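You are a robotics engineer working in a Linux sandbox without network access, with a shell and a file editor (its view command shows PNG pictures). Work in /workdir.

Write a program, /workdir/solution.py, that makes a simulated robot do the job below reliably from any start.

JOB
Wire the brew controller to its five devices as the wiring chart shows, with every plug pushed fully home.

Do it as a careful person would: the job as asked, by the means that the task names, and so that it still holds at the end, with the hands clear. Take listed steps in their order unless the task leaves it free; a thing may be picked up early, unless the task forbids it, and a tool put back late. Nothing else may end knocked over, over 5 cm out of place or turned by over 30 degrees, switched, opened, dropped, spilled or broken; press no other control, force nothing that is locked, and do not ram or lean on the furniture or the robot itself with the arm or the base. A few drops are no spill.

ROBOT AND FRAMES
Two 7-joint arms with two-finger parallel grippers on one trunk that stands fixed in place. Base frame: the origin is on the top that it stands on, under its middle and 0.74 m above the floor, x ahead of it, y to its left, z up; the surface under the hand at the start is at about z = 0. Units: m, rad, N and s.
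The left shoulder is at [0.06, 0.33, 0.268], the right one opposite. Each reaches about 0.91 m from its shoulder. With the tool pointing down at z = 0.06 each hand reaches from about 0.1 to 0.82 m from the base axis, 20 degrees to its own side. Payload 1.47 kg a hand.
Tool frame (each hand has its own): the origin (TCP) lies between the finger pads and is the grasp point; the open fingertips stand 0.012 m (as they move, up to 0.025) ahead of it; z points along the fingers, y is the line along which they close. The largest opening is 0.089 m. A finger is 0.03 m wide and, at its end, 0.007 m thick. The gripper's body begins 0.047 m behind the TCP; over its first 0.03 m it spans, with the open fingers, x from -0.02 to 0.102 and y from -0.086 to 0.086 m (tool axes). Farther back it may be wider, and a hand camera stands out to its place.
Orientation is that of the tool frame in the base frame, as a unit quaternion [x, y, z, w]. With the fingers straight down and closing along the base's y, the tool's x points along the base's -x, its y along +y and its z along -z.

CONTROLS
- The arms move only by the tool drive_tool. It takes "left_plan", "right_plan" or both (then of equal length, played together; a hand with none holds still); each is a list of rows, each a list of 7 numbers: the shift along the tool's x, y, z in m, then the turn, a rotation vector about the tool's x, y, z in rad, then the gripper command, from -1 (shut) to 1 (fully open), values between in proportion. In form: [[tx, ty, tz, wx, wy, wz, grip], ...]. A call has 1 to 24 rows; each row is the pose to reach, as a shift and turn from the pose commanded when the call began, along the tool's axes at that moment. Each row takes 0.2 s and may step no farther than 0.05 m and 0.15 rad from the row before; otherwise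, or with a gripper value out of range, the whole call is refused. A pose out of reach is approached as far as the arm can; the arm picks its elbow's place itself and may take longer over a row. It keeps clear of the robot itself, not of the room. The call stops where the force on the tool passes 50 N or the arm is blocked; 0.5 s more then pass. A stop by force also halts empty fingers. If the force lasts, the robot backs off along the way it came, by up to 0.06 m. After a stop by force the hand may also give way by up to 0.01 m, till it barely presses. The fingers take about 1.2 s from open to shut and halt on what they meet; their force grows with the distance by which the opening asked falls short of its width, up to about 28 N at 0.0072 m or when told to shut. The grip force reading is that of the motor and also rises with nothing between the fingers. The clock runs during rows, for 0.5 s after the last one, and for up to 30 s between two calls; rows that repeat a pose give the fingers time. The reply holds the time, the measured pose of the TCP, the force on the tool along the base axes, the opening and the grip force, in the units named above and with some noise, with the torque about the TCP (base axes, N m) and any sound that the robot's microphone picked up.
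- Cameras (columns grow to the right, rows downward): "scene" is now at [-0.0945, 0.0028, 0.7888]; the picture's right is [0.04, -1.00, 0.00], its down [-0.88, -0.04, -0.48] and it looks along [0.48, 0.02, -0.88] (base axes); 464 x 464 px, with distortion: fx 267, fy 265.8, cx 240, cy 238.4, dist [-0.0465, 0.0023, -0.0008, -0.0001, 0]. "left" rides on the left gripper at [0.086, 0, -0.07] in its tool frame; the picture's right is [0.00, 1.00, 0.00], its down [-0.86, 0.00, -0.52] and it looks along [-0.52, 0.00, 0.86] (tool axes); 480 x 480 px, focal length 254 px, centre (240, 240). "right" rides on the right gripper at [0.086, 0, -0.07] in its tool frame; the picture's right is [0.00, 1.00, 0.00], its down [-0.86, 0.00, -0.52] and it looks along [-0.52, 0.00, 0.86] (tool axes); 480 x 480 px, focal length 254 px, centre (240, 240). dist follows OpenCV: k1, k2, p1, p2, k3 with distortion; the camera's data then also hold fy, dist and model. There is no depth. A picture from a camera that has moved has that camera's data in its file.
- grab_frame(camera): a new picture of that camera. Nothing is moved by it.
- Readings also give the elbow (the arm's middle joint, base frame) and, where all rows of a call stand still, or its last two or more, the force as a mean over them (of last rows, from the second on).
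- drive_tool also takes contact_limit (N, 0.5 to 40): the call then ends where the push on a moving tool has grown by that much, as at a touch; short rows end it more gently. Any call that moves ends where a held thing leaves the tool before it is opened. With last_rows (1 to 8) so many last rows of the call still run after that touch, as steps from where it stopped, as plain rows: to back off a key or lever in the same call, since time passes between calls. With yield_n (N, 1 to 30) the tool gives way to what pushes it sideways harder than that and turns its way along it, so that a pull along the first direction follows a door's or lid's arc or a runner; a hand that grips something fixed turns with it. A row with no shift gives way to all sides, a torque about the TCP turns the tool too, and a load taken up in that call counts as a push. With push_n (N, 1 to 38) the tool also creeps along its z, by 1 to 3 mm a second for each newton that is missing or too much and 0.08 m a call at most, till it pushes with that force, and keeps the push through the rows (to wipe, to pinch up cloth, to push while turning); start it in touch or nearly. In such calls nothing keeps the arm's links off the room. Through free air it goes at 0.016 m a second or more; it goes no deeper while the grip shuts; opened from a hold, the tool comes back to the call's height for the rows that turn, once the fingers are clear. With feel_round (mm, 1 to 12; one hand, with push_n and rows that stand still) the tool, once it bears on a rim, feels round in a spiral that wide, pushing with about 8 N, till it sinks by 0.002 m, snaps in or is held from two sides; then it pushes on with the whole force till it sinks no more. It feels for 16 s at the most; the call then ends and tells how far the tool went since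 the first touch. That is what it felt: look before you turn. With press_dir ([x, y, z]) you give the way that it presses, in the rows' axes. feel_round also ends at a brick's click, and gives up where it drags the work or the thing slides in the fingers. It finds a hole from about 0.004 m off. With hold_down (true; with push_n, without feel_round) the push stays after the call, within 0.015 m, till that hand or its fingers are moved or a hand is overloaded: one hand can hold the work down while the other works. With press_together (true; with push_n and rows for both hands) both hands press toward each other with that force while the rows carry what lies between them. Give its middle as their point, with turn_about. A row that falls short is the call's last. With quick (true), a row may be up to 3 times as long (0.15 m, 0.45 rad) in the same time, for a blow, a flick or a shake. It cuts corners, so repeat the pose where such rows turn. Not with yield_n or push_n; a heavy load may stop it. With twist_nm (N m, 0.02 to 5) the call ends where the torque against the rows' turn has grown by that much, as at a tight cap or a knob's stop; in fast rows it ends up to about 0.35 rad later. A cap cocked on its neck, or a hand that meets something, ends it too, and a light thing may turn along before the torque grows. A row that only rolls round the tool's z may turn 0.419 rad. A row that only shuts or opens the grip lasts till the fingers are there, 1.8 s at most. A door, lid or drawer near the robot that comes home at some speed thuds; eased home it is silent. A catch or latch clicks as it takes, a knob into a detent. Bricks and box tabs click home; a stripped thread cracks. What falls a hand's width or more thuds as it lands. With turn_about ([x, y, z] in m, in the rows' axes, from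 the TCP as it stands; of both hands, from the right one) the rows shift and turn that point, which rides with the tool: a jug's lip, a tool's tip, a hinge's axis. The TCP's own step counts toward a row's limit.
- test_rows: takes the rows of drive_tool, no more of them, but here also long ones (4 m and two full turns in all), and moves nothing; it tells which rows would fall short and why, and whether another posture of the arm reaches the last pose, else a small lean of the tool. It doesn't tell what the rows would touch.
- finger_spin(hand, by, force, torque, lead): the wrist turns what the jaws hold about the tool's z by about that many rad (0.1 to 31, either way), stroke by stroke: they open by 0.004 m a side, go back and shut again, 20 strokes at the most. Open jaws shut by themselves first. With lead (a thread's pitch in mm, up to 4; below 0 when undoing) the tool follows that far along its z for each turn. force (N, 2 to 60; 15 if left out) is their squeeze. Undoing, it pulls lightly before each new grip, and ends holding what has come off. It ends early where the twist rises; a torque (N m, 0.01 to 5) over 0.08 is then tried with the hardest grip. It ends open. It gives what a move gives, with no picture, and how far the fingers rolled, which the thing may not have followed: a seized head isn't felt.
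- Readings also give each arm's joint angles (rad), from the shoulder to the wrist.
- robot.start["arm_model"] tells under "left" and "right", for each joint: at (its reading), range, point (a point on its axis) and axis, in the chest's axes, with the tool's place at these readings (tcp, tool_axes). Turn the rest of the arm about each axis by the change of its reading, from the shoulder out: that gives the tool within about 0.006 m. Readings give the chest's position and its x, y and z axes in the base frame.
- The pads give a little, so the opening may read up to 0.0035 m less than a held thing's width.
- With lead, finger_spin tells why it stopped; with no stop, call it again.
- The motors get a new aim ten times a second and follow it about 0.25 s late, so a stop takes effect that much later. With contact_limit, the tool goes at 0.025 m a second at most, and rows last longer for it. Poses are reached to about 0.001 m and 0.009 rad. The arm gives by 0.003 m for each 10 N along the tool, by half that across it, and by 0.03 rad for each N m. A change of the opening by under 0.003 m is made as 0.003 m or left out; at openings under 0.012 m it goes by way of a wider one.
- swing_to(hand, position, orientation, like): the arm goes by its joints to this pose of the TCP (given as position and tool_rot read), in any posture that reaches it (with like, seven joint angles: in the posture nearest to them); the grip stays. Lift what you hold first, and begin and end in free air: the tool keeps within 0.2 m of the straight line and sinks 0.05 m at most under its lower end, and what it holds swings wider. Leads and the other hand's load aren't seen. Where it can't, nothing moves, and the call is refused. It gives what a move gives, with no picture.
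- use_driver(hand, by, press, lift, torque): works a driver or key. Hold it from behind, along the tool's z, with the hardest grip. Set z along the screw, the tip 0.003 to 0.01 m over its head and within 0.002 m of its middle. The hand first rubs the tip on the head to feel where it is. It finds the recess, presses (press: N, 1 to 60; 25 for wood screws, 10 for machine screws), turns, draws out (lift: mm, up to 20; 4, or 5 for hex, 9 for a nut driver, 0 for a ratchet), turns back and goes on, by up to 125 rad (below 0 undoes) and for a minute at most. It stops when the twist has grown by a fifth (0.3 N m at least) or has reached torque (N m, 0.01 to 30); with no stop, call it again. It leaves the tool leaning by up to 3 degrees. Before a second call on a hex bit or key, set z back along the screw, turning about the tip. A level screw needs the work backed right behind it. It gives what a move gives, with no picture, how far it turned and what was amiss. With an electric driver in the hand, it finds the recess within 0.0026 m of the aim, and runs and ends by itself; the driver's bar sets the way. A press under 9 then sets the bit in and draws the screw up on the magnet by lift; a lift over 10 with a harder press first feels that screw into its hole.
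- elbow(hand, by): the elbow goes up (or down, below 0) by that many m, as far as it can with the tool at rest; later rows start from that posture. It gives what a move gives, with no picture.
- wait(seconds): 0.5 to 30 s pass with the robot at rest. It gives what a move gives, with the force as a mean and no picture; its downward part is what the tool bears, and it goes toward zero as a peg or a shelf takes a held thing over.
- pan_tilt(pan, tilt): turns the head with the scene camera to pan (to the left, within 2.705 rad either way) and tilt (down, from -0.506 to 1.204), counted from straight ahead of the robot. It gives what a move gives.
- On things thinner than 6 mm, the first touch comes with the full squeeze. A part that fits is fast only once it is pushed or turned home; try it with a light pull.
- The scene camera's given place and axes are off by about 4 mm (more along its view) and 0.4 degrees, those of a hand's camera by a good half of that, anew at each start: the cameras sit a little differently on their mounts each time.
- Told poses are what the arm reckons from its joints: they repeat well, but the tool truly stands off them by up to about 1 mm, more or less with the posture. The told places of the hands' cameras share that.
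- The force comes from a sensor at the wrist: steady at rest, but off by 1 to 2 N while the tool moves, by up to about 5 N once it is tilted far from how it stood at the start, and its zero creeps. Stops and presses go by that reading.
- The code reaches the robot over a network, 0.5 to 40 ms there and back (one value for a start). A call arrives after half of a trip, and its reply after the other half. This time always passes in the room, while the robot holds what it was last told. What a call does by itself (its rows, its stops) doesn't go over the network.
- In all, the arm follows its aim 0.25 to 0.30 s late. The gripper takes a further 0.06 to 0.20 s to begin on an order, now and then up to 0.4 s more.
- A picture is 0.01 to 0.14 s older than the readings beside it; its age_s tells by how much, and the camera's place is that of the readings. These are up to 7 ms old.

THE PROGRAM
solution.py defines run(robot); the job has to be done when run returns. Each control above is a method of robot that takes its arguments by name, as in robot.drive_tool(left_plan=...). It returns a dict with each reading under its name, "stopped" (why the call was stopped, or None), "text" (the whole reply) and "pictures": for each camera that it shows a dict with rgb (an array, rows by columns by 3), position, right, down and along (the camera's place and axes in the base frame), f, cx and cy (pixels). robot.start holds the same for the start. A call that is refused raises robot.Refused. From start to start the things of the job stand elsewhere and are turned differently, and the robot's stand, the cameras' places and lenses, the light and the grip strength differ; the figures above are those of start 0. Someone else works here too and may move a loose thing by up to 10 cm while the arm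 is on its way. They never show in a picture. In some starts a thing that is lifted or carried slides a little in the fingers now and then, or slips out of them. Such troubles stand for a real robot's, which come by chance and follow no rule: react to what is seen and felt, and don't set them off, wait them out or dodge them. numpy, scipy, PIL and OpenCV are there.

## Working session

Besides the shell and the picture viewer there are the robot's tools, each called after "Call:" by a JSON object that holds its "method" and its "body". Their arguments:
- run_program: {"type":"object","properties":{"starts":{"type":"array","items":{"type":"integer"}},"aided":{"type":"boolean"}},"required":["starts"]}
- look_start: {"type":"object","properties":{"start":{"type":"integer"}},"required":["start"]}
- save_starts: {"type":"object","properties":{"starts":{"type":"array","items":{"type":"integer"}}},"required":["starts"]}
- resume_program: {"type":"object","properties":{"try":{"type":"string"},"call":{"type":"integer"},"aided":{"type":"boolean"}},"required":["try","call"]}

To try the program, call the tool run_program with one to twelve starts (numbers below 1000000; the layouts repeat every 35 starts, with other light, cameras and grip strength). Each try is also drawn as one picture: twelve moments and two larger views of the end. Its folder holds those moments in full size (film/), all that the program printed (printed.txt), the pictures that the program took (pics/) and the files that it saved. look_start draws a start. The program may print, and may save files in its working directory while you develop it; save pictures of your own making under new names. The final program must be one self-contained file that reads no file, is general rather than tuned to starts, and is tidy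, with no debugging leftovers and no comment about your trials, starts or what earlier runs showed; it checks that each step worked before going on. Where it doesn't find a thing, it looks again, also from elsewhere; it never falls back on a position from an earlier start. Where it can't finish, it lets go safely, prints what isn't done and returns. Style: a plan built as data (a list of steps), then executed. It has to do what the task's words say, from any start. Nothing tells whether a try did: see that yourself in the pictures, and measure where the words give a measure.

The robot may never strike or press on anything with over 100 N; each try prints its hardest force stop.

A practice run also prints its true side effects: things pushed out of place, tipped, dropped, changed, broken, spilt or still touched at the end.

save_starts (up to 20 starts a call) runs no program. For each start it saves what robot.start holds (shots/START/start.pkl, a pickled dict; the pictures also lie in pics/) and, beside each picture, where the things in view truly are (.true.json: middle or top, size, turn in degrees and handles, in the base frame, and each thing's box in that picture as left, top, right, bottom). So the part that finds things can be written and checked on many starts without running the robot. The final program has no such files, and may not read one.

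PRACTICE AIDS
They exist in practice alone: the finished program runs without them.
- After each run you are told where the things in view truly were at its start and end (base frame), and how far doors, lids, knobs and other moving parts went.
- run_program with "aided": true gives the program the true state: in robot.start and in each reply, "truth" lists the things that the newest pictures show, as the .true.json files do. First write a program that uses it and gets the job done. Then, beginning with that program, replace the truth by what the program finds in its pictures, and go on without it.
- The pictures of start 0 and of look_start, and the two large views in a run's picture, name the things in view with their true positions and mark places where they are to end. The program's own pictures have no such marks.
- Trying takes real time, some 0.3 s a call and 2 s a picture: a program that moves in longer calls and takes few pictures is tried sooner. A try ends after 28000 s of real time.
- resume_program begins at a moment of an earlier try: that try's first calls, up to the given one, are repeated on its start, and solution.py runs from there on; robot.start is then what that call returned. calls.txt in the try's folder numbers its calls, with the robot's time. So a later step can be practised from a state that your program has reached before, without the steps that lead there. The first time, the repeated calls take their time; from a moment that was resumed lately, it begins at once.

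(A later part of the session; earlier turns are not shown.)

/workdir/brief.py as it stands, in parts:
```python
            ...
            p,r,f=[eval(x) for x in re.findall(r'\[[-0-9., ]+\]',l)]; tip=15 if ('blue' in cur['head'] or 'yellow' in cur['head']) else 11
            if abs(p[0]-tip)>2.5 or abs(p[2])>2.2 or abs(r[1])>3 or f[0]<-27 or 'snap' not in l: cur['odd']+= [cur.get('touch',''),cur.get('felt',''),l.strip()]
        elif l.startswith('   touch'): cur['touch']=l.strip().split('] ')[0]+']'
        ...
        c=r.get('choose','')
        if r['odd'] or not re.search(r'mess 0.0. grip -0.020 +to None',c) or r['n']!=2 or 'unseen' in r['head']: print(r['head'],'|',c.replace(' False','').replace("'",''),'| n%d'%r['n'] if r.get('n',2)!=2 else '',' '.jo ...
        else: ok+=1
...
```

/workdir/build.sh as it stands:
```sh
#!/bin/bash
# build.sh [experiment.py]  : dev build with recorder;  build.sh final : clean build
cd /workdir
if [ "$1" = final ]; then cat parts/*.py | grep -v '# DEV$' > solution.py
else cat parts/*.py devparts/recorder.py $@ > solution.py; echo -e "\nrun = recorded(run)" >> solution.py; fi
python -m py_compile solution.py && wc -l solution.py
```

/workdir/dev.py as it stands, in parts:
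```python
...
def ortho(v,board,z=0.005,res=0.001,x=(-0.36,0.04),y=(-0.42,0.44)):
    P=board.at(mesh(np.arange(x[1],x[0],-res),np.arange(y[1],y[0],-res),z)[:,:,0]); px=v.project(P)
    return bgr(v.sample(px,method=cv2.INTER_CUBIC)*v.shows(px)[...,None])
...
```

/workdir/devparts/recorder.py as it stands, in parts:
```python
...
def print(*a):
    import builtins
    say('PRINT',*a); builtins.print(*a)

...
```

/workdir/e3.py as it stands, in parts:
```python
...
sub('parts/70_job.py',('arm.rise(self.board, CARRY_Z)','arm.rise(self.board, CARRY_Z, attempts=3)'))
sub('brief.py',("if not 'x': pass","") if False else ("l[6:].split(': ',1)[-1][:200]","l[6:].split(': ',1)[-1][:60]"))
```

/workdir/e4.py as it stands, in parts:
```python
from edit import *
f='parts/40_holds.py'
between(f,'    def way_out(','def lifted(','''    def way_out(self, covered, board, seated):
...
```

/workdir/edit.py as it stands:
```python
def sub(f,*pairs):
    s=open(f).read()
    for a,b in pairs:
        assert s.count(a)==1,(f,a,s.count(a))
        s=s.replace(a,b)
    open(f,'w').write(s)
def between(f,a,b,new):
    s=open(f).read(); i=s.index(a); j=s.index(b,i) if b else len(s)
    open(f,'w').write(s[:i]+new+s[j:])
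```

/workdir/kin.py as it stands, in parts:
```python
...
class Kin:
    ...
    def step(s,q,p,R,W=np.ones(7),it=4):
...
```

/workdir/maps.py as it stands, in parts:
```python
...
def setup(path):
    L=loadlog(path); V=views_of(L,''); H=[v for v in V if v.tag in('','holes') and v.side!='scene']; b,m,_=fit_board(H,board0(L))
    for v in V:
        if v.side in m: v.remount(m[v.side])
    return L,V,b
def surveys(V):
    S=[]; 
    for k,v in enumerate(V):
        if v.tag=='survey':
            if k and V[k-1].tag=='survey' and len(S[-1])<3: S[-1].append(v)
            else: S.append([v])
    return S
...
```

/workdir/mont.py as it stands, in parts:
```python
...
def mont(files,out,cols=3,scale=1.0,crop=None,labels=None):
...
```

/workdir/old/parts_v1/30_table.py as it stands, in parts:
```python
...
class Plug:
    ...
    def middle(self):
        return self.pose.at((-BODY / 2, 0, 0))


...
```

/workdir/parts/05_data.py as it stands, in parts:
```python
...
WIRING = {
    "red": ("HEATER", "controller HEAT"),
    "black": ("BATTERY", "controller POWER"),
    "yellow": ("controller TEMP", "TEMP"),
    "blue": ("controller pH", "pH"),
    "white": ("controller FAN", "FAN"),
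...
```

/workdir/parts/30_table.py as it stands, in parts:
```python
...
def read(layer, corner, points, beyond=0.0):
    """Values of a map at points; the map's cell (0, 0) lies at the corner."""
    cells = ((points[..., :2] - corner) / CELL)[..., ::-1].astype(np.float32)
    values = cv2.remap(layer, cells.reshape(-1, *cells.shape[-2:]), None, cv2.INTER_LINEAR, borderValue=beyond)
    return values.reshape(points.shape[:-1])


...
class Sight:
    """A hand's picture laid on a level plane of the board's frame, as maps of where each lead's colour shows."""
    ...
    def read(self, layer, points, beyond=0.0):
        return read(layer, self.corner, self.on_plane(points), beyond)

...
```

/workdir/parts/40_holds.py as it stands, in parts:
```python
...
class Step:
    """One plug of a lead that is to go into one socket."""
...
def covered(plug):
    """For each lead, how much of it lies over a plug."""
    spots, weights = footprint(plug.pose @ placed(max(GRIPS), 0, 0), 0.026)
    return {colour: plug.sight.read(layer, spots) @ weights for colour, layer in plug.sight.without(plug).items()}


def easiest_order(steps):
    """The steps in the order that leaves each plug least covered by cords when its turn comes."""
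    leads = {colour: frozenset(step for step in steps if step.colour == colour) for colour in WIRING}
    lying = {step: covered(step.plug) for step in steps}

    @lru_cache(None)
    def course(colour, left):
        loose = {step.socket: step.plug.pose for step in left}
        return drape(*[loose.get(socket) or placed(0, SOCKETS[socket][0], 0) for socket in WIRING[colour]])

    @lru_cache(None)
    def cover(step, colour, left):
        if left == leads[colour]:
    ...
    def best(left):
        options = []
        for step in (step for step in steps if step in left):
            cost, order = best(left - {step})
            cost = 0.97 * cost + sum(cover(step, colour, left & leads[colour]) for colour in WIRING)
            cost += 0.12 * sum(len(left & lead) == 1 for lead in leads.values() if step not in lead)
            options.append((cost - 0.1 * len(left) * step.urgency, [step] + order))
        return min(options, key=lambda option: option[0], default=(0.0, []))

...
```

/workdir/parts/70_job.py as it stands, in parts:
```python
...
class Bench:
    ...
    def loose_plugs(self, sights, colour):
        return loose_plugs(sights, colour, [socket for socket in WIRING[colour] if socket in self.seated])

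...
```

View /workdir/tmp/a.png

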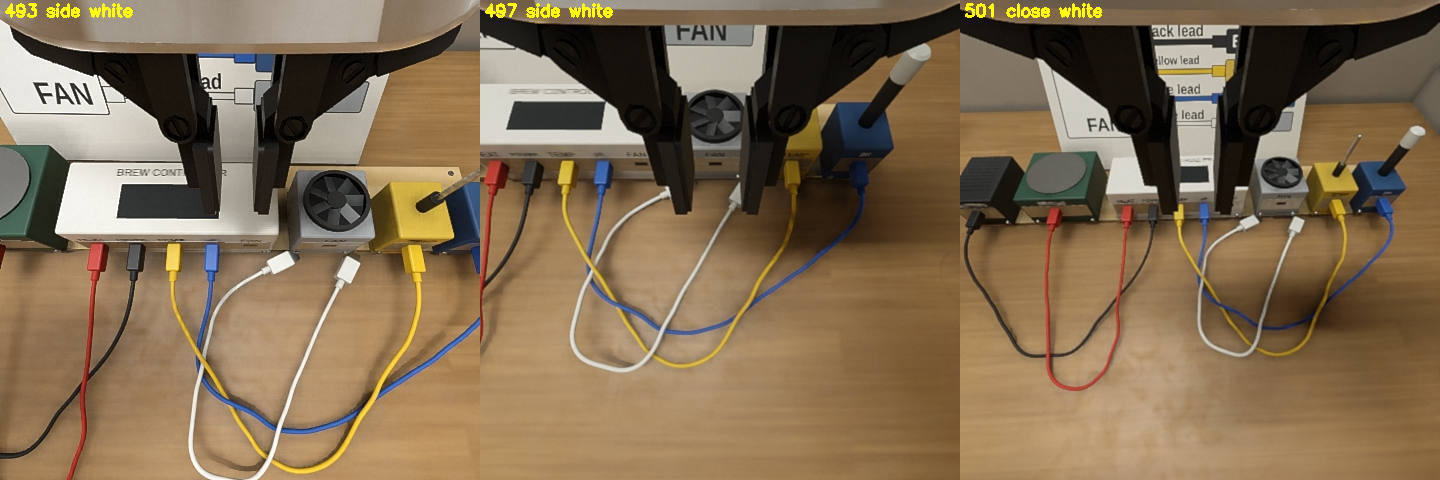

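```bash
cd /workdir && cat > e5.py <<'E'
from edit import *
f='parts/40_holds.py'
sub(f,('''def easiest_order(steps):
    """The steps in the order that leaves each plug least covered by cords when its turn comes."""
''','''def riders(plug):
    """The leads that lie across a plug's cord and would be dragged along with it."""
    return {colour for colour, layer in plug.sight.soft.items() if colour != plug.colour and len(plug.cord)
            and read(layer, plug.sight.corner, plug.cord[:50]).max() > 0.55}


def easiest_order(steps):
    """The steps in the order that leaves each plug least covered by cords when its turn comes."""
'''),
('''    lying = {step: covered(step.plug) for step in steps}
''','''    lying, riding = {step: covered(step.plug) for step in steps}, {step: riders(step.plug) for step in steps}
'''),
('''            cost += 0.12 * sum(''','''            cost += 0.3 * sum(other.colour in riding[step] for other in left)
            cost += 0.12 * sum('''))
E
python e5.py && cat > t51.py <<'E'
from maps import *
ims=[];lab=[]
for path in sorted(glob.glob('runs/025_*'))+['runs/023_start%d'%k for k in (11,14,15)]:
    L,V,b=setup(path); vs=surveys(V)[0]; S=[Sight(v,b) for v in vs]
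    steps=[]
    for c in WIRING:
        P=sorted(loose_plugs(S,c,[])[:2],key=lambda p:-p.middle[1])
        steps+=[Step(c,s,plug=p) for s,p in zip(WIRING[c],P)]
    t=time.time(); o=easiest_order(steps)
    print(path[5:],[(s.colour[:3]+str(WIRING[s.colour].index(s.socket)),*riders(s.plug)) for s in steps if riders(s.plug)],'|',' '.join(s.colour[:3]+str(WIRING[s.colour].index(s.socket)) for s in o),round(time.time()-t,1))
    O=[ortho(v,b,x=(-0.33,0.01),y=(-0.38,0.40)) for v in sorted(vs,key=lambda v:-v.eye.p[1])]
    ims.append(np.hstack([O[0][:,:270],O[1][:,270:530],O[2][:,530:]])); lab.append(path[9:])
mont(ims,'tmp/a.png',3,0.85,None,lab)
E
python t51.py
```

```text
025_start0 [('red1', 'black')] | whi0 whi1 blu1 blu0 bla1 bla0 red1 red0 yel0 yel1 0.1
025_start1 [('bla0', 'blue'), ('bla1', 'blue')] | whi0 whi1 blu1 blu0 bla1 red1 bla0 red0 yel0 yel1 0.1
025_start12 [('blu1', 'white')] | whi1 whi0 blu1 yel0 yel1 blu0 bla1 bla0 red1 red0 0.1
025_start13 [('bla1', 'blue')] | blu1 blu0 whi0 whi1 bla1 red1 bla0 red0 yel1 yel0 0.1
025_start17 [('blu1', 'white'), ('whi0', 'blue')] | whi0 whi1 blu0 yel0 yel1 blu1 bla1 bla0 red1 red0 0.1
025_start2 [] | whi0 whi1 yel1 blu0 blu1 yel0 red1 bla1 bla0 red0 0.1
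025_start3 [('red0', 'black'), ('bla0', 'red'), ('bla1', 'red')] | whi1 whi0 yel0 yel1 blu0 blu1 red1 bla0 bla1 red0 0.1
025_start4 [('yel0', 'white')] | whi1 whi0 yel1 blu0 blu1 yel0 red0 bla1 red1 bla0 0.1
025_start8 [('blu1', 'yellow')] | bla1 bla0 blu0 blu1 whi1 whi0 red0 red1 yel0 yel1 0.1
023_start11 [('bla1', 'blue')] | whi1 whi0 yel1 yel0 blu0 blu1 bla1 red1 red0 bla0 0.1
023_start14 [] | yel1 blu1 blu0 yel0 whi0 whi1 bla1 red1 red0 bla0 0.1
023_start15 [] | yel1 blu1 whi0 whi1 blu0 yel0 red1 bla0 red0 bla1 0.1
```

View /workdir/tmp/a.png

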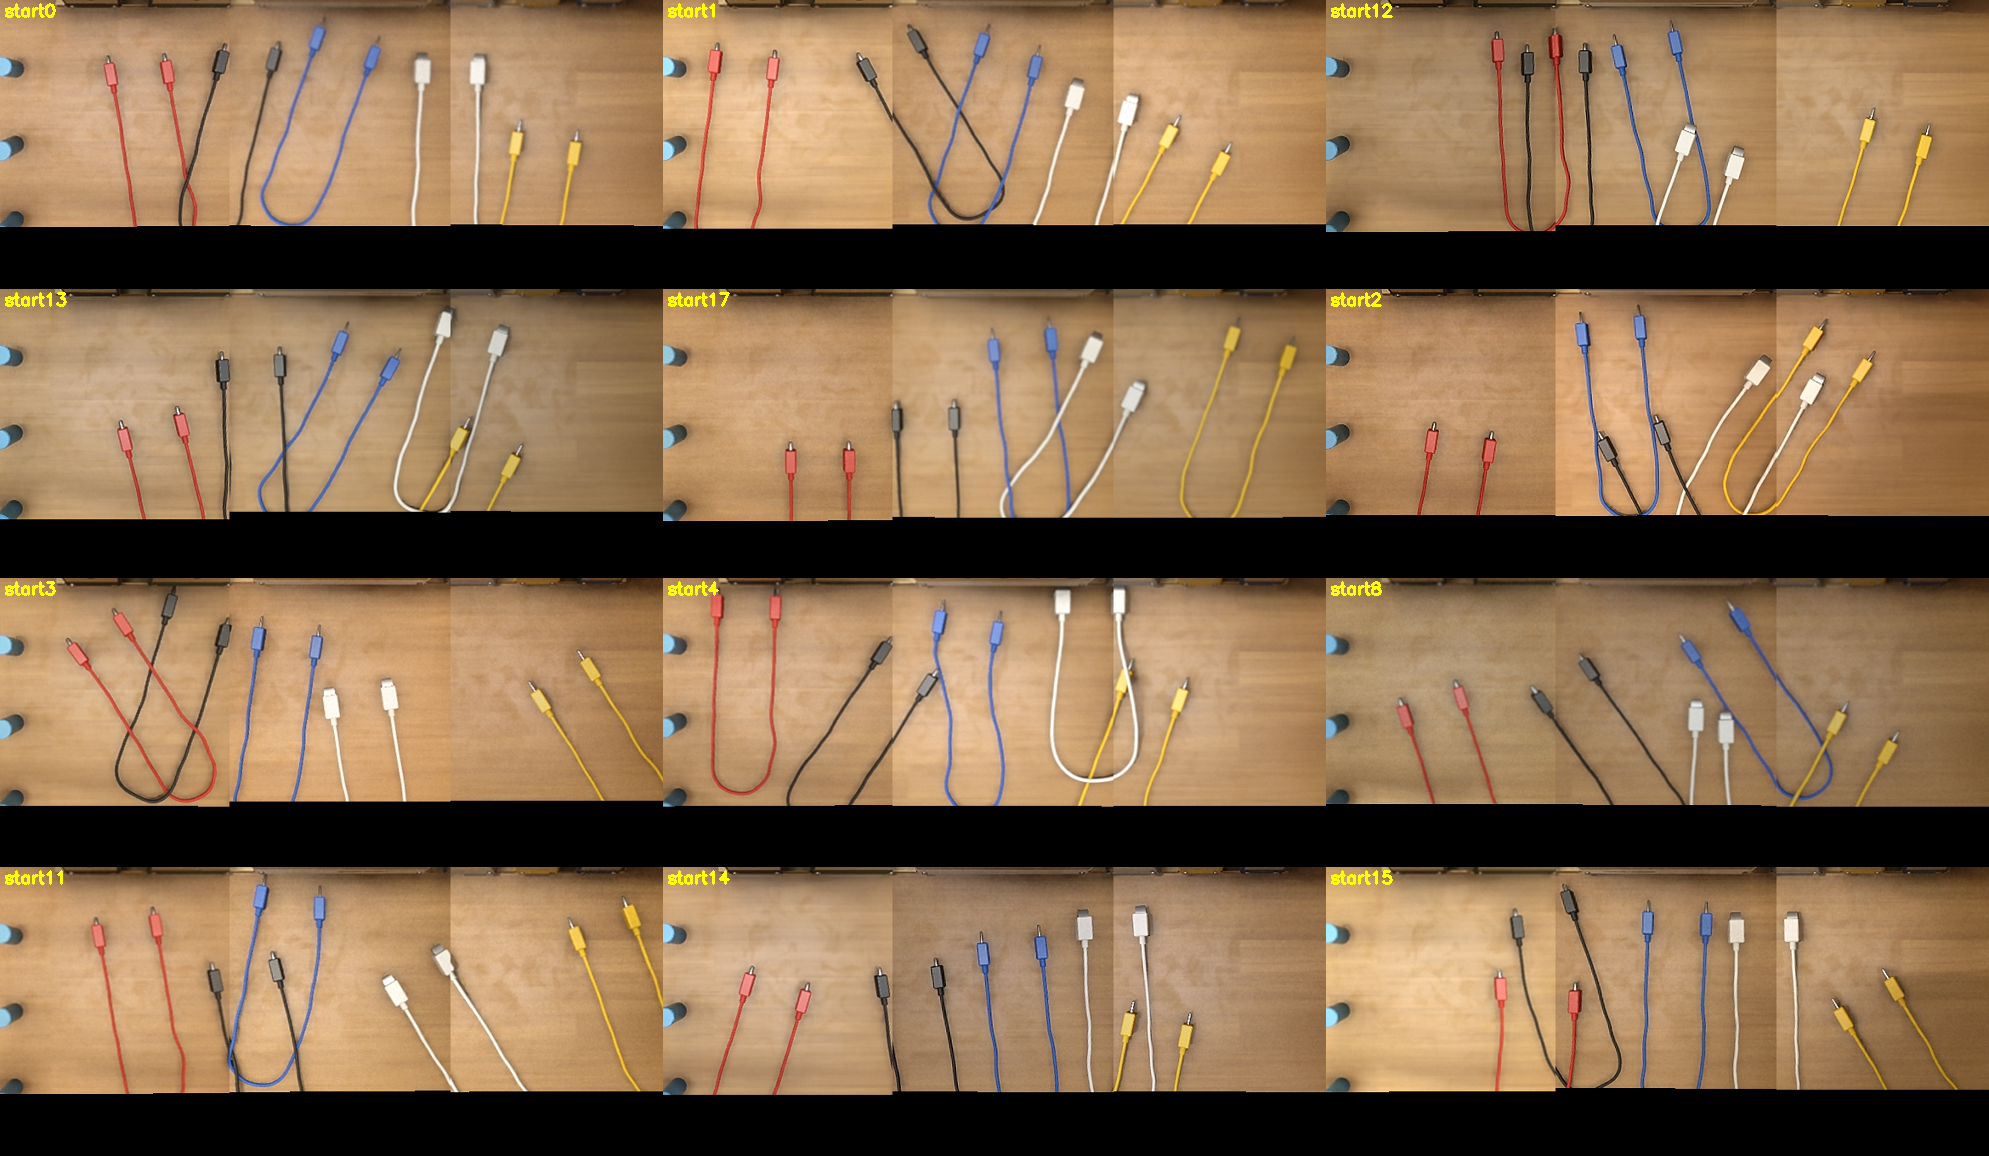

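```bash
cd /workdir && ./build.sh && sed -i 's/^elif_placeholder//' brief.py && python - <<'E'
from edit import *
sub('brief.py',("r'mess 0.0. grip -0.020 +to None'","r'mess 0.0. grip .* to None'"),("abs(r[1])>3 or f[0]<-27","abs(r[1])>10 or f[0]<-30"),("abs(p[2])>2.2","abs(p[2])>3"))
E
```

```text
1596 solution.py
```

Call:
{"method": "run_program", "body": {"starts": [4,8,13,17,40,41,42,44,45,46], "aided": true}}

```text
start 4: the program ran to its end; ended at 1151 s after 669 calls; force stops 0; side effects: none; picture: runs/026_start4/film.png
truly, at the start (base frame, m): red lead middle [0.262, 0.257, 0.003]; red plug middle [0.391, 0.287, 0.007], turned -92.0 degrees; red plug middle [0.389, 0.219, 0.007], turned -92.0 degrees; black lead middle [0.211, 0.136, 0.003]; black plug middle [0.337, 0.095, 0.007], turned -123.0 degrees; black plug middle [0.3, 0.038, 0.007], turned -123.0 degrees; blue lead middle [0.24, -0.012, 0.003]; blue plug middle [0.376, 0.024, 0.007], turned -101.0 degrees; blue plug middle [0.363, -0.043, 0.007], turned -101.0 degrees; white lead middle [0.271, -0.157, 0.007]; white plug middle [0.396, -0.119, 0.007], turned -90.0 degrees; white plug middle [0.396, -0.187, 0.007], turned -91.0 degrees; yellow lead middle [0.173, -0.185, 0.003]; yellow plug middle [0.307, -0.195, 0.007], turned -109.0 degrees; yellow plug middle [0.285, -0.259, 0.007], turned -109.0 degrees; wiring chart middle [0.626, 0.012, 0.133], turned -89.0 degrees
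truly, at the end (base frame, m): red lead middle [0.301, 0.117, 0.023]; red plug middle [0.402, 0.128, 0.042], turned -90.0 degrees; red plug middle [0.402, 0.024, 0.042], turned -91.0 degrees; black lead middle [0.297, 0.095, 0.021]; black plug middle [0.401, 0.24, 0.042], turned -90.0 degrees; black plug middle [0.402, -0.013, 0.042], turned -90.0 degrees; blue lead middle [0.295, -0.231, 0.024]; blue plug middle [0.404, -0.087, 0.042], turned -90.0 degrees; blue plug middle [0.404, -0.352, 0.042], turned -90.0 degrees; white lead middle [0.278, -0.169, 0.02]; white plug middle [0.401, -0.124, 0.041], turned -89.0 degrees; white plug middle [0.402, -0.202, 0.042], turned -90.0 degrees; yellow lead middle [0.287, -0.166, 0.021]; yellow plug middle [0.404, -0.05, 0.042], turned -90.0 degrees; yellow plug middle [0.404, -0.282, 0.042], turned -90.0 degrees; stick thermometer middle [0.355, 0.55, 0.067], turned -90.0 degrees
The yellow plug for controller TEMP needs another try: the plug doesn't go home.
The yellow plug for controller TEMP needs another try: the fingers can't get down round the lead.
All ten plugs are home.

start 8: the program ran to its end; ended at 1000 s after 627 calls; force stops 0; side effects: none; picture: runs/026_start8/film.png
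truly, at the start (base frame, m): red lead middle [0.252, 0.285, 0.003]; red plug middle [0.364, 0.357, 0.007], turned -72.0 degrees; red plug middle [0.385, 0.292, 0.007], turned -72.0 degrees; black lead middle [0.293, 0.096, 0.003]; black plug middle [0.38, 0.197, 0.007], turned -56.0 degrees; black plug middle [0.418, 0.14, 0.007], turned -56.0 degrees; blue lead middle [0.35, -0.078, 0.003]; blue plug middle [0.44, 0.023, 0.007], turned -57.0 degrees; blue plug middle [0.478, -0.034, 0.007], turned -57.0 degrees; white lead middle [0.225, 0.0, 0.003]; white plug middle [0.36, 0.016, 0.007], turned -92.0 degrees; white plug middle [0.346, -0.019, 0.007], turned -89.0 degrees; yellow lead middle [0.227, -0.12, 0.004]; yellow plug middle [0.359, -0.153, 0.007], turned -118.0 degrees; yellow plug middle [0.325, -0.211, 0.007], turned -120.0 degrees; wiring chart middle [0.731, 0.05, 0.133], turned -90.0 degrees
truly, at the end (base frame, m): red lead middle [0.412, 0.119, 0.027]; red plug middle [0.502, 0.228, 0.042], turned -89.0 degrees; red plug middle [0.502, 0.124, 0.042], turned -90.0 degrees; black lead middle [0.39, 0.212, 0.019]; black plug middle [0.502, 0.34, 0.042], turned -90.0 degrees; black plug middle [0.502, 0.087, 0.042], turned -91.0 degrees; blue lead middle [0.395, -0.103, 0.021]; blue plug middle [0.504, 0.013, 0.042], turned -90.0 degrees; blue plug middle [0.504, -0.252, 0.042], turned -91.0 degrees; white lead middle [0.392, -0.015, 0.02]; white plug middle [0.501, -0.024, 0.042], turned -90.0 degrees; white plug middle [0.501, -0.101, 0.042], turned -91.0 degrees; yellow lead middle [0.388, -0.074, 0.022]; yellow plug middle [0.503, 0.05, 0.042], turned -89.0 degrees; yellow plug middle [0.504, -0.182, 0.042], turned -90.0 degrees; airlock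 bell middle [0.355, 0.435, 0.019], turned -90.0 degrees
All ten plugs are home.

start 13: the program ran to its end; ended at 943 s after 570 calls; force stops 0; side effects: none; picture: runs/026_start13/film.png
truly, at the start (base frame, m): red lead middle [0.184, 0.188, 0.003]; red plug middle [0.3, 0.253, 0.007], turned -76.0 degrees; red plug middle [0.317, 0.187, 0.007], turned -76.0 degrees; black lead middle [0.254, 0.099, 0.004]; black plug middle [0.38, 0.139, 0.007], turned -86.0 degrees; black plug middle [0.385, 0.071, 0.007], turned -88.0 degrees; blue lead middle [0.282, 0.031, 0.003]; blue plug middle [0.413, 0.0, 0.007], turned -111.0 degrees; blue plug middle [0.383, -0.059, 0.007], turned -118.0 degrees; white lead middle [0.298, -0.116, 0.004]; white plug middle [0.432, -0.122, 0.007], turned -108.0 degrees; white plug middle [0.41, -0.186, 0.007], turned -108.0 degrees; yellow lead middle [0.17, -0.113, 0.003]; yellow plug middle [0.302, -0.142, 0.007], turned -117.0 degrees; yellow plug middle [0.271, -0.203, 0.007], turned -117.0 degrees; wiring chart middle [0.673, -0.002, 0.133], turned -91.0 degrees
truly, at the end (base frame, m): red lead middle [0.326, 0.13, 0.019]; red plug middle [0.452, 0.178, 0.042], turned -90.0 degrees; red plug middle [0.452, 0.074, 0.042], turned -90.0 degrees; black lead middle [0.339, 0.163, 0.022]; black plug middle [0.452, 0.29, 0.042], turned -90.0 degrees; black plug middle [0.451, 0.037, 0.041], turned -90.0 degrees; blue lead middle [0.351, -0.19, 0.023]; blue plug middle [0.454, -0.037, 0.042], turned -90.0 degrees; blue plug middle [0.454, -0.302, 0.042], turned -90.0 degrees; white lead middle [0.326, -0.108, 0.02]; white plug middle [0.451, -0.074, 0.042], turned -90.0 degrees; white plug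 middle [0.451, -0.152, 0.042], turned -91.0 degrees; yellow lead middle [0.337, -0.117, 0.021]; yellow plug middle [0.454, 0.0, 0.042], turned -90.0 degrees; yellow plug middle [0.454, -0.232, 0.042], turned -90.0 degrees; airlock bell middle [0.395, 0.385, 0.019], turned -90.0 degrees
All ten plugs are home.

start 17: the program ran to its end; ended at 1156 s after 692 calls; force stops 0; side effects: none; picture: runs/026_start17/film.png
truly, at the start (base frame, m): red lead middle [0.146, 0.165, 0.003]; red plug middle [0.274, 0.201, 0.007], turned -89.0 degrees; red plug middle [0.275, 0.133, 0.007], turned -89.0 degrees; black lead middle [0.195, 0.037, 0.003]; black plug middle [0.322, 0.074, 0.007], turned -88.0 degrees; black plug middle [0.324, 0.006, 0.007], turned -88.0 degrees; blue lead middle [0.282, -0.088, 0.004]; blue plug middle [0.405, -0.039, 0.007], turned -84.0 degrees; blue plug middle [0.418, -0.106, 0.007], turned -84.0 degrees; white lead middle [0.264, -0.115, 0.005]; white plug middle [0.404, -0.152, 0.007], turned -114.0 degrees; white plug middle [0.347, -0.204, 0.007], turned -115.0 degrees; yellow lead middle [0.284, -0.311, 0.003]; yellow plug middle [0.419, -0.32, 0.007], turned -108.0 degrees; yellow plug middle [0.397, -0.385, 0.007], turned -108.0 degrees; airlock bell middle [0.395, 0.335, 0.019], turned -90.0 degrees
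truly, at the end (base frame, m): red lead middle [0.326, 0.072, 0.02]; red plug middle [0.452, 0.128, 0.042], turned -90.0 degrees; red plug middle [0.452, 0.024, 0.042], turned -90.0 degrees; black lead middle [0.34, 0.113, 0.02]; black plug middle [0.452, 0.24, 0.042], turned -90.0 degrees; black plug middle [0.452, -0.013, 0.042], turned -90.0 degrees; blue lead middle [0.343, -0.214, 0.021]; blue plug middle [0.454, -0.087, 0.042], turned -90.0 degrees; blue plug middle [0.454, -0.352, 0.042], turned -90.0 degrees; white lead middle [0.327, -0.162, 0.016]; white plug middle [0.451, -0.124, 0.042], turned -90.0 degrees; white plug middle [0.451, -0.202, 0.042], turned -91.0 degrees; yellow lead middle [0.35, -0.194, 0.025]; yellow plug middle [0.454, -0.05, 0.042], turned -89.0 degrees; yellow plug middle [0.454, -0.282, 0.042], turned -90.0 degrees; stick thermometer middle [0.405, 0.55, 0.067], turned -90.0 degrees
All ten plugs are home.

start 40: the program ran to its end; ended at 984 s after 600 calls; force stops 0; side effects: none; picture: runs/026_start40/film.png
truly, at the start (base frame, m): red lead middle [0.25, 0.275, 0.003]; red plug middle [0.38, 0.248, 0.007], turned -117.0 degrees; red plug middle [0.349, 0.187, 0.007], turned -117.0 degrees; black lead middle [0.353, 0.18, 0.003]; black plug middle [0.464, 0.254, 0.007], turned -71.0 degrees; black plug middle [0.486, 0.19, 0.007], turned -71.0 degrees; blue lead middle [0.277, 0.022, 0.003]; blue plug middle [0.41, 0.046, 0.007], turned -94.0 degrees; blue plug middle [0.405, -0.022, 0.007], turned -95.0 degrees; white lead middle [0.321, -0.124, 0.004]; white plug middle [0.442, -0.073, 0.007], turned -76.0 degrees; white plug middle [0.453, -0.138, 0.007], turned -86.0 degrees; yellow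 lead middle [0.275, -0.201, 0.003]; yellow plug middle [0.409, -0.202, 0.007], turned -102.0 degrees; yellow plug middle [0.393, -0.267, 0.007], turned -105.0 degrees; airlock bell middle [0.355, 0.435, 0.019], turned -90.0 degrees
truly, at the end (base frame, m): red lead middle [0.377, 0.167, 0.019]; red plug middle [0.502, 0.228, 0.042], turned -90.0 degrees; red plug middle [0.502, 0.124, 0.042], turned -90.0 degrees; black lead middle [0.39, 0.215, 0.022]; black plug middle [0.502, 0.34, 0.042], turned -89.0 degrees; black plug middle [0.502, 0.087, 0.042], turned -90.0 degrees; blue lead middle [0.393, -0.108, 0.023]; blue plug middle [0.504, 0.013, 0.042], turned -90.0 degrees; blue plug middle [0.503, -0.252, 0.042], turned -91.0 degrees; white lead middle [0.376, -0.057, 0.018]; white plug middle [0.501, -0.024, 0.042], turned -90.0 degrees; white plug middle [0.501, -0.102, 0.042], turned -90.0 degrees; yellow lead middle [0.388, -0.074, 0.023]; yellow plug middle [0.504, 0.05, 0.042], turned -89.0 degrees; yellow plug middle [0.504, -0.182, 0.042], turned -90.0 degrees; airlock bell middle [0.355, 0.435, 0.019], turned -90.0 degrees
All ten plugs are home.

start 41: the program ran to its end; ended at 970 s after 597 calls; force stops 0; side effects: none; picture: runs/026_start41/film.png
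truly, at the start (base frame, m): red lead middle [0.169, 0.222, 0.003]; red plug middle [0.294, 0.265, 0.007], turned -86.0 degrees; red plug middle [0.299, 0.197, 0.007], turned -86.0 degrees; black lead middle [0.303, 0.127, 0.003]; black plug middle [0.429, 0.167, 0.007], turned -87.0 degrees; black plug middle [0.433, 0.099, 0.007], turned -87.0 degrees; blue lead middle [0.23, -0.008, 0.003]; blue plug middle [0.365, 0.001, 0.007], turned -101.0 degrees; blue plug middle [0.352, -0.066, 0.007], turned -101.0 degrees; white lead middle [0.248, -0.159, 0.003]; white plug middle [0.37, -0.108, 0.007], turned -82.0 degrees; white plug middle [0.379, -0.175, 0.007], turned -82.0 degrees; yellow lead middle [0.248, -0.33, 0.003]; yellow plug middle [0.346, -0.238, 0.007], turned -61.0 degrees; yellow plug middle [0.378, -0.298, 0.007], turned -61.0 degrees; wiring chart middle [0.671, 0.057, 0.133], turned -88.0 degrees
truly, at the end (base frame, m): red lead middle [0.326, 0.122, 0.02]; red plug middle [0.452, 0.178, 0.042], turned -90.0 degrees; red plug middle [0.452, 0.074, 0.042], turned -90.0 degrees; black lead middle [0.34, 0.163, 0.019]; black plug middle [0.451, 0.29, 0.042], turned -90.0 degrees; black plug middle [0.451, 0.037, 0.042], turned -91.0 degrees; blue lead middle [0.342, -0.167, 0.022]; blue plug middle [0.454, -0.037, 0.042], turned -90.0 degrees; blue plug middle [0.454, -0.302, 0.042], turned -90.0 degrees; white lead middle [0.326, -0.119, 0.018]; white plug middle [0.451, -0.074, 0.042], turned -90.0 degrees; white plug middle [0.451, -0.152, 0.041], turned -90.0 degrees; yellow lead middle [0.337, -0.12, 0.023]; yellow plug middle [0.454, 0.0, 0.042], turned -89.0 degrees; yellow plug middle [0.454, -0.232, 0.042], turned -90.0 degrees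; airlock bell middle [0.395, 0.385, 0.019], turned -90.0 degrees
All ten plugs are home.

start 42: the program ran to its end; ended at 1254 s after 721 calls; force stops 0; side effects: none; picture: runs/026_start42/film.png
truly, at the start (base frame, m): red lead middle [0.365, 0.258, 0.003]; red plug middle [0.496, 0.275, 0.007], turned -97.0 degrees; red plug middle [0.488, 0.208, 0.007], turned -97.0 degrees; black lead middle [0.25, 0.093, 0.003]; black plug middle [0.382, 0.075, 0.007], turned -113.0 degrees; black plug middle [0.355, 0.012, 0.007], turned -113.0 degrees; blue lead middle [0.334, 0.05, 0.004]; blue plug middle [0.468, 0.057, 0.007], turned -106.0 degrees; blue plug middle [0.449, -0.009, 0.007], turned -106.0 degrees; white lead middle [0.34, -0.136, 0.003]; white plug middle [0.471, -0.117, 0.007], turned -97.0 degrees; white plug middle [0.464, -0.184, 0.007], turned -97.0 degrees; yellow lead middle [0.324, -0.357, 0.003]; yellow plug middle [0.421, -0.263, 0.007], turned -61.0 degrees; yellow plug middle [0.454, -0.323, 0.007], turned -61.0 degrees; airlock bell middle [0.445, 0.385, 0.019], turned -90.0 degrees
truly, at the end (base frame, m): red lead middle [0.376, 0.129, 0.02]; red plug middle [0.502, 0.178, 0.042], turned -90.0 degrees; red plug middle [0.502, 0.074, 0.042], turned -90.0 degrees; black lead middle [0.441, 0.186, 0.026]; black plug middle [0.501, 0.29, 0.041], turned -90.0 degrees; black plug middle [0.502, 0.037, 0.042], turned -90.0 degrees; blue lead middle [0.391, -0.173, 0.023]; blue plug middle [0.504, -0.037, 0.042], turned -90.0 degrees; blue plug middle [0.504, -0.302, 0.042], turned -90.0 degrees; white lead middle [0.376, -0.106, 0.017]; white plug middle [0.501, -0.074, 0.042], turned -91.0 degrees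; white plug middle [0.501, -0.151, 0.042], turned -92.0 degrees; yellow lead middle [0.388, -0.123, 0.021]; yellow plug middle [0.504, 0.0, 0.042], turned -90.0 degrees; yellow plug middle [0.504, -0.232, 0.042], turned -90.0 degrees; airlock bell middle [0.355, 0.385, 0.019], turned -90.0 degrees
The red plug for HEATER needs another try: another cord may still lie on the plug.
All ten plugs are home.

start 44: the program ran to its end; ended at 1042 s after 622 calls; force stops 0; side effects: none; picture: runs/026_start44/film.png
truly, at the start (base frame, m): red lead middle [0.357, 0.233, 0.003]; red plug middle [0.492, 0.23, 0.007], turned -109.0 degrees; red plug middle [0.469, 0.165, 0.007], turned -109.0 degrees; black lead middle [0.288, 0.071, 0.003]; black plug middle [0.421, 0.076, 0.007], turned -103.0 degrees; black plug middle [0.406, 0.01, 0.007], turned -103.0 degrees; blue lead middle [0.31, -0.081, 0.003]; blue plug middle [0.443, -0.056, 0.007], turned -94.0 degrees; blue plug middle [0.438, -0.124, 0.007], turned -94.0 degrees; white lead middle [0.282, -0.245, 0.003]; white plug middle [0.397, -0.178, 0.007], turned -75.0 degrees; white plug middle [0.415, -0.244, 0.007], turned -75.0 degrees; yellow lead middle [0.327, -0.402, 0.003]; yellow plug middle [0.459, -0.376, 0.007], turned -94.0 degrees; yellow plug middle [0.455, -0.444, 0.007], turned -94.0 degrees; airlock bell middle [0.445, 0.285, 0.019], turned -90.0 degrees
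truly, at the end (base frame, m): red lead middle [0.392, 0.011, 0.021]; red plug middle [0.502, 0.078, 0.042], turned -89.0 degrees; red plug middle [0.502, -0.026, 0.042], turned -90.0 degrees; black lead middle [0.389, 0.063, 0.025]; black plug middle [0.502, 0.19, 0.042], turned -90.0 degrees; black plug middle [0.502, -0.063, 0.042], turned -90.0 degrees; blue lead middle [0.392, -0.27, 0.023]; blue plug middle [0.504, -0.137, 0.042], turned -90.0 degrees; blue plug middle [0.504, -0.402, 0.042], turned -90.0 degrees; white lead middle [0.377, -0.224, 0.017]; white plug middle [0.501, -0.174, 0.042], turned -89.0 degrees; white plug middle [0.501, -0.252, 0.042], turned -89.0 degrees; yellow lead middle [0.421, -0.214, 0.027]; yellow plug middle [0.504, -0.1, 0.042], turned -90.0 degrees; yellow plug middle [0.504, -0.332, 0.042], turned -91.0 degrees; stick thermometer middle [0.455, 0.5, 0.067], turned -90.0 degrees
The blue plug for pH needs another try: the plug is not where it was seen.
All ten plugs are home.

start 45: the program ran to its end; ended at 1374 s after 831 calls; force stops 0; side effects: none; picture: runs/026_start45/film.png
truly, at the start (base frame, m): red lead middle [0.287, 0.328, 0.003]; red plug middle [0.416, 0.361, 0.007], turned -91.0 degrees; red plug middle [0.415, 0.293, 0.007], turned -91.0 degrees; black lead middle [0.217, 0.064, 0.003]; black plug middle [0.34, 0.115, 0.007], turned -83.0 degrees; black plug middle [0.348, 0.047, 0.007], turned -83.0 degrees; blue lead middle [0.346, 0.011, 0.005]; blue plug middle [0.459, 0.08, 0.007], turned -72.0 degrees; blue plug middle [0.481, 0.015, 0.007], turned -72.0 degrees; white lead middle [0.325, -0.071, 0.003]; white plug middle [0.45, -0.025, 0.007], turned -85.0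 degrees; white plug middle [0.456, -0.093, 0.007], turned -85.0 degrees; yellow lead middle [0.337, -0.295, 0.003]; yellow plug middle [0.427, -0.194, 0.007], turned -57.0 degrees; yellow plug middle [0.464, -0.251, 0.007], turned -57.0 degrees; airlock bell middle [0.355, 0.435, 0.019], turned -90.0 degrees
truly, at the end (base frame, m): red lead middle [0.393, 0.148, 0.023]; red plug middle [0.502, 0.228, 0.042], turned -89.0 degrees; red plug middle [0.502, 0.124, 0.042], turned -90.0 degrees; black lead middle [0.39, 0.213, 0.023]; black plug middle [0.502, 0.34, 0.043], turned -90.0 degrees; black plug middle [0.502, 0.087, 0.042], turned -91.0 degrees; blue lead middle [0.392, -0.111, 0.022]; blue plug middle [0.504, 0.013, 0.042], turned -90.0 degrees; blue plug middle [0.504, -0.252, 0.042], turned -91.0 degrees; white lead middle [0.376, -0.066, 0.017]; white plug middle [0.501, -0.024, 0.042], turned -90.0 degrees; white plug middle [0.501, -0.102, 0.042], turned -90.0 degrees; yellow lead middle [0.392, -0.079, 0.018]; yellow plug middle [0.504, 0.05, 0.042], turned -90.0 degrees; yellow plug middle [0.503, -0.182, 0.042], turned -90.0 degrees; airlock bell middle [0.355, 0.435, 0.019], turned -90.0 degrees
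The yellow plug for controller TEMP needs another try: it found no way there; nothing moved.
The yellow plug for controller TEMP needs another try: it found no way there; nothing moved.
The black plug for BATTERY needs another try: the plug doesn't go home.
The yellow plug for controller TEMP needs another try: the fingers can't get down round the lead.
The yellow plug for controller TEMP needs another try: the fingers can't get down round the lead.
All ten plugs are home.

start 46: the program ran to its end; ended at 1092 s after 635 calls; force stops 0; side effects: none; picture: runs/026_start46/film.png
truly, at the start (base frame, m): red lead middle [0.274, 0.178, 0.003]; red plug middle [0.395, 0.234, 0.007], turned -80.0 degrees; red plug middle [0.407, 0.167, 0.007], turned -80.0 degrees; black lead middle [0.223, 0.036, 0.005]; black plug middle [0.342, 0.098, 0.007], turned -79.0 degrees; black plug middle [0.354, 0.025, 0.007], turned -76.0 degrees; blue lead middle [0.306, 0.03, 0.004]; blue plug middle [0.441, 0.042, 0.007], turned -101.0 degrees; blue plug middle [0.428, -0.025, 0.007], turned -91.0 degrees; white lead middle [0.235, -0.21, 0.003]; white plug middle [0.327, -0.114, 0.007], turned -59.0 degrees; white plug middle [0.362, -0.172, 0.007], turned -59.0 degrees; yellow lead middle [0.284, -0.407, 0.003]; yellow plug middle [0.393, -0.327, 0.007], turned -69.0 degrees; yellow plug middle [0.418, -0.391, 0.007], turned -69.0 degrees; airlock bell middle [0.395, 0.335, 0.019], turned -90.0 degrees
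truly, at the end (base frame, m): red lead middle [0.327, 0.088, 0.019]; red plug middle [0.452, 0.128, 0.042], turned -90.0 degrees; red plug middle [0.452, 0.024, 0.042], turned -90.0 degrees; black lead middle [0.34, 0.113, 0.023]; black plug middle [0.452, 0.24, 0.042], turned -90.0 degrees; black plug middle [0.452, -0.013, 0.042], turned -91.0 degrees; blue lead middle [0.381, -0.219, 0.035]; blue plug middle [0.454, -0.087, 0.042], turned -89.0 degrees; blue plug middle [0.454, -0.351, 0.042], turned -91.0 degrees; white lead middle [0.327, -0.169, 0.014]; white plug middle [0.451, -0.124, 0.041], turned -89.0 degrees; white plug middle [0.451, -0.202, 0.041], turned -90.0 degrees; yellow lead middle [0.382, -0.155, 0.032]; yellow plug middle [0.454, -0.05, 0.042], turned -90.0 degrees; yellow plug middle [0.453, -0.282, 0.042], turned -90.0 degrees; stick thermometer middle [0.405, 0.55, 0.067], turned -90.0 degrees
The black plug for controller POWER needs another try: the fingers can't get down round the lead.
All ten plugs are home.
```

```bash
cd /workdir && python brief.py 26 | grep -v "^board\|^plain" | sed 's/  */ /g' | cut -c1-300
```

```text
##### 026_start4
154 yellow cTEMP [-0.1, -0.1472] -0.31 | right cost 1.59 mess 0.01 grip -0.043 to None touch [-1.3, -0.2, -0.8] felt [8.0, 0.1, 0.2] pushed [26.0, -0.4, 3.6] [-0.1, -11.6, -0.1] [-0.8, 0.1, 0.0] the plug doesn't go home.
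200 yellow cTEMP [-0.0068, 0.0295] 0.77 | left cost 2.65 mess 0.03 cord 0.054 z 0.001 pitch -0.10 to [-0.124, -0.045] 
234 yellow cTEMP [-0.0364, -0.0429] -0.0 | right cost 1.49 mess 0.24 grip -0.020 tight to None the fingers can't get down round the lead.
##### 026_start8
413 red cHEAT [-0.1186, 0.2484] 0.59 | left cost 3.24 mess 0.00 cord 0.150 z 0.001 to [-0.209, 0.154] 
500 yellow cTEMP [-0.148, -0.2051] -0.58 | right cost 2.68 mess 0.11 grip -0.020 tight (0.03, 0.0, 0.0) to None snag 525 [-0.179, -0.1835, 0.0304] [1.5988, -0.8024, 0.4]
##### 026_start13
452 yellow TEMP [-0.1655, -0.1874] -0.35 | right cost 2.88 mess 0.13 grip -0.026 (-0.03, 0.0, 0.0) to None | n3 
513 yellow cTEMP [-0.1333, -0.1136] 0.7 | left cost 1.46 mess 0.10 grip -0.020 (0.0, 0.012, 0.013) to None 
##### 026_start17
265 yellow cTEMP [-0.0357, -0.275] -0.56 | right cost 3.25 mess 0.01 cord 0.070 z 0.011 to [-0.155, -0.266] | n3 snag 302 [-0.1237, -0.2356, 0.0382] [1.8998, 0.202, 0.4]
323 yellow cTEMP [-0.0074, -0.2813] -0.56 | right cost 3.81 mess 0.00 cord 0.078 z 0.001 to [-0.163, -0.215] 
##### 026_start40
270 red cHEAT [-0.1533, 0.1315] -0.46 | left cost 1.95 mess 0.13 grip -0.020 tight to None 
476 yellow cTEMP [-0.0936, -0.2548] -0.21 | right cost 2.93 mess 0.13 grip -0.020 tight (0.03, 0.0, 0.0) to None | n3 
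##### 026_start41
407 yellow cTEMP [-0.1093, -0.2321] 0.51 | right cost 1.15 mess 0.00 grip -0.020 to None doubt 474 controller POWER home in -> not fully home in ((-0.010499999999999995), (0.39188748375167637)) again home in ((-0.0014999999999999875), (0.6689057934175952))
536 blue pH [-0.0995, -0.0664] 0.04 | right cost 2.03 mess 0.16 grip -0.020 (0.0, -0.034, 0.013) to None 
##### 026_start42
488 red HEATER [-0.0055, 0.2732] -0.0 | left cost 0.51 mess 0.00 grip -0.026 to None snag 510 [-0.0336, 0.274, 0.0282] [-2.3997, 0.2035, 1.2] another cord may still lie on the plug.
##### 026_start44
280 blue pH [-0.067, -0.0247] -0.07 | | n0 the plug is not where it was seen.
##### 026_start45
42 yellow cTEMP [-0.0784, -0.2374] 0.58 | left cost 1.98 mess 0.00 grip -0.020 to None | n1 it found no way there; nothing moved.
70 yellow cTEMP [-0.0786, -0.2376] 0.59 | left cost 2.27 mess 0.00 grip -0.020 to None | n1 it found no way there; nothing moved.
437 black BATTERY [-0.1629, 0.0671] 0.14 | left cost 2.45 mess 0.20 grip -0.043 tight to None touch [2.7, 0.1, -1.8] felt [36.5, -0.4, 2.4] pushed [37.8, -0.2, 3.6] [0.1, 0.1, 0.2] [-1.5, -0.2, 3.1] the plug doesn't go home.
482 black BATTERY [-0.0072, 0.2905] 0.58 | left cost 2.58 mess 0.00 cord 0.038 z 0.001 to [-0.106, 0.255] 
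675 yellow cTEMP [-0.0576, -0.2338] -0.37 | right cost 1.16 mess 0.02 grip -0.026 (0.0, 0.012, 0.013) to None the fingers can't get down round the lead.
719 yellow cTEMP [-0.0381, -0.2243] -0.24 | right cost 1.00 mess 0.03 grip -0.026 to None the fingers can't get down round the lead.
##### 026_start46
98 white cFAN [-0.1271, -0.0578] 0.55 | left cost 0.58 mess 0.00 grip -0.020 to None snag 141 [-0.0162, -0.0719, 0.0694] [-2.6998, 0.302, 0.7]
491 black cPOWER [-0.1142, 0.0149] 1.44 | left cost 2.43 mess 0.42 grip -0.020 tight pitch -0.00 to None the fingers can't get down round the lead.
521 black cPOWER [-0.114, 0.0148] 1.45 | left cost 2.40 mess 0.25 grip -0.043 tight pitch -0.00 to None 
577 black BATTERY [-0.1272, 0.0919] 1.09 | left cost 1.37 mess 0.03 grip -0.043 to None touch [4.2, -0.1, -0.3] pushed [11.3, 0.2, -5.8] [-0.0, 7.3, 0.1] [-27.8, -1.5, 4.1] ['heard: snap']
```

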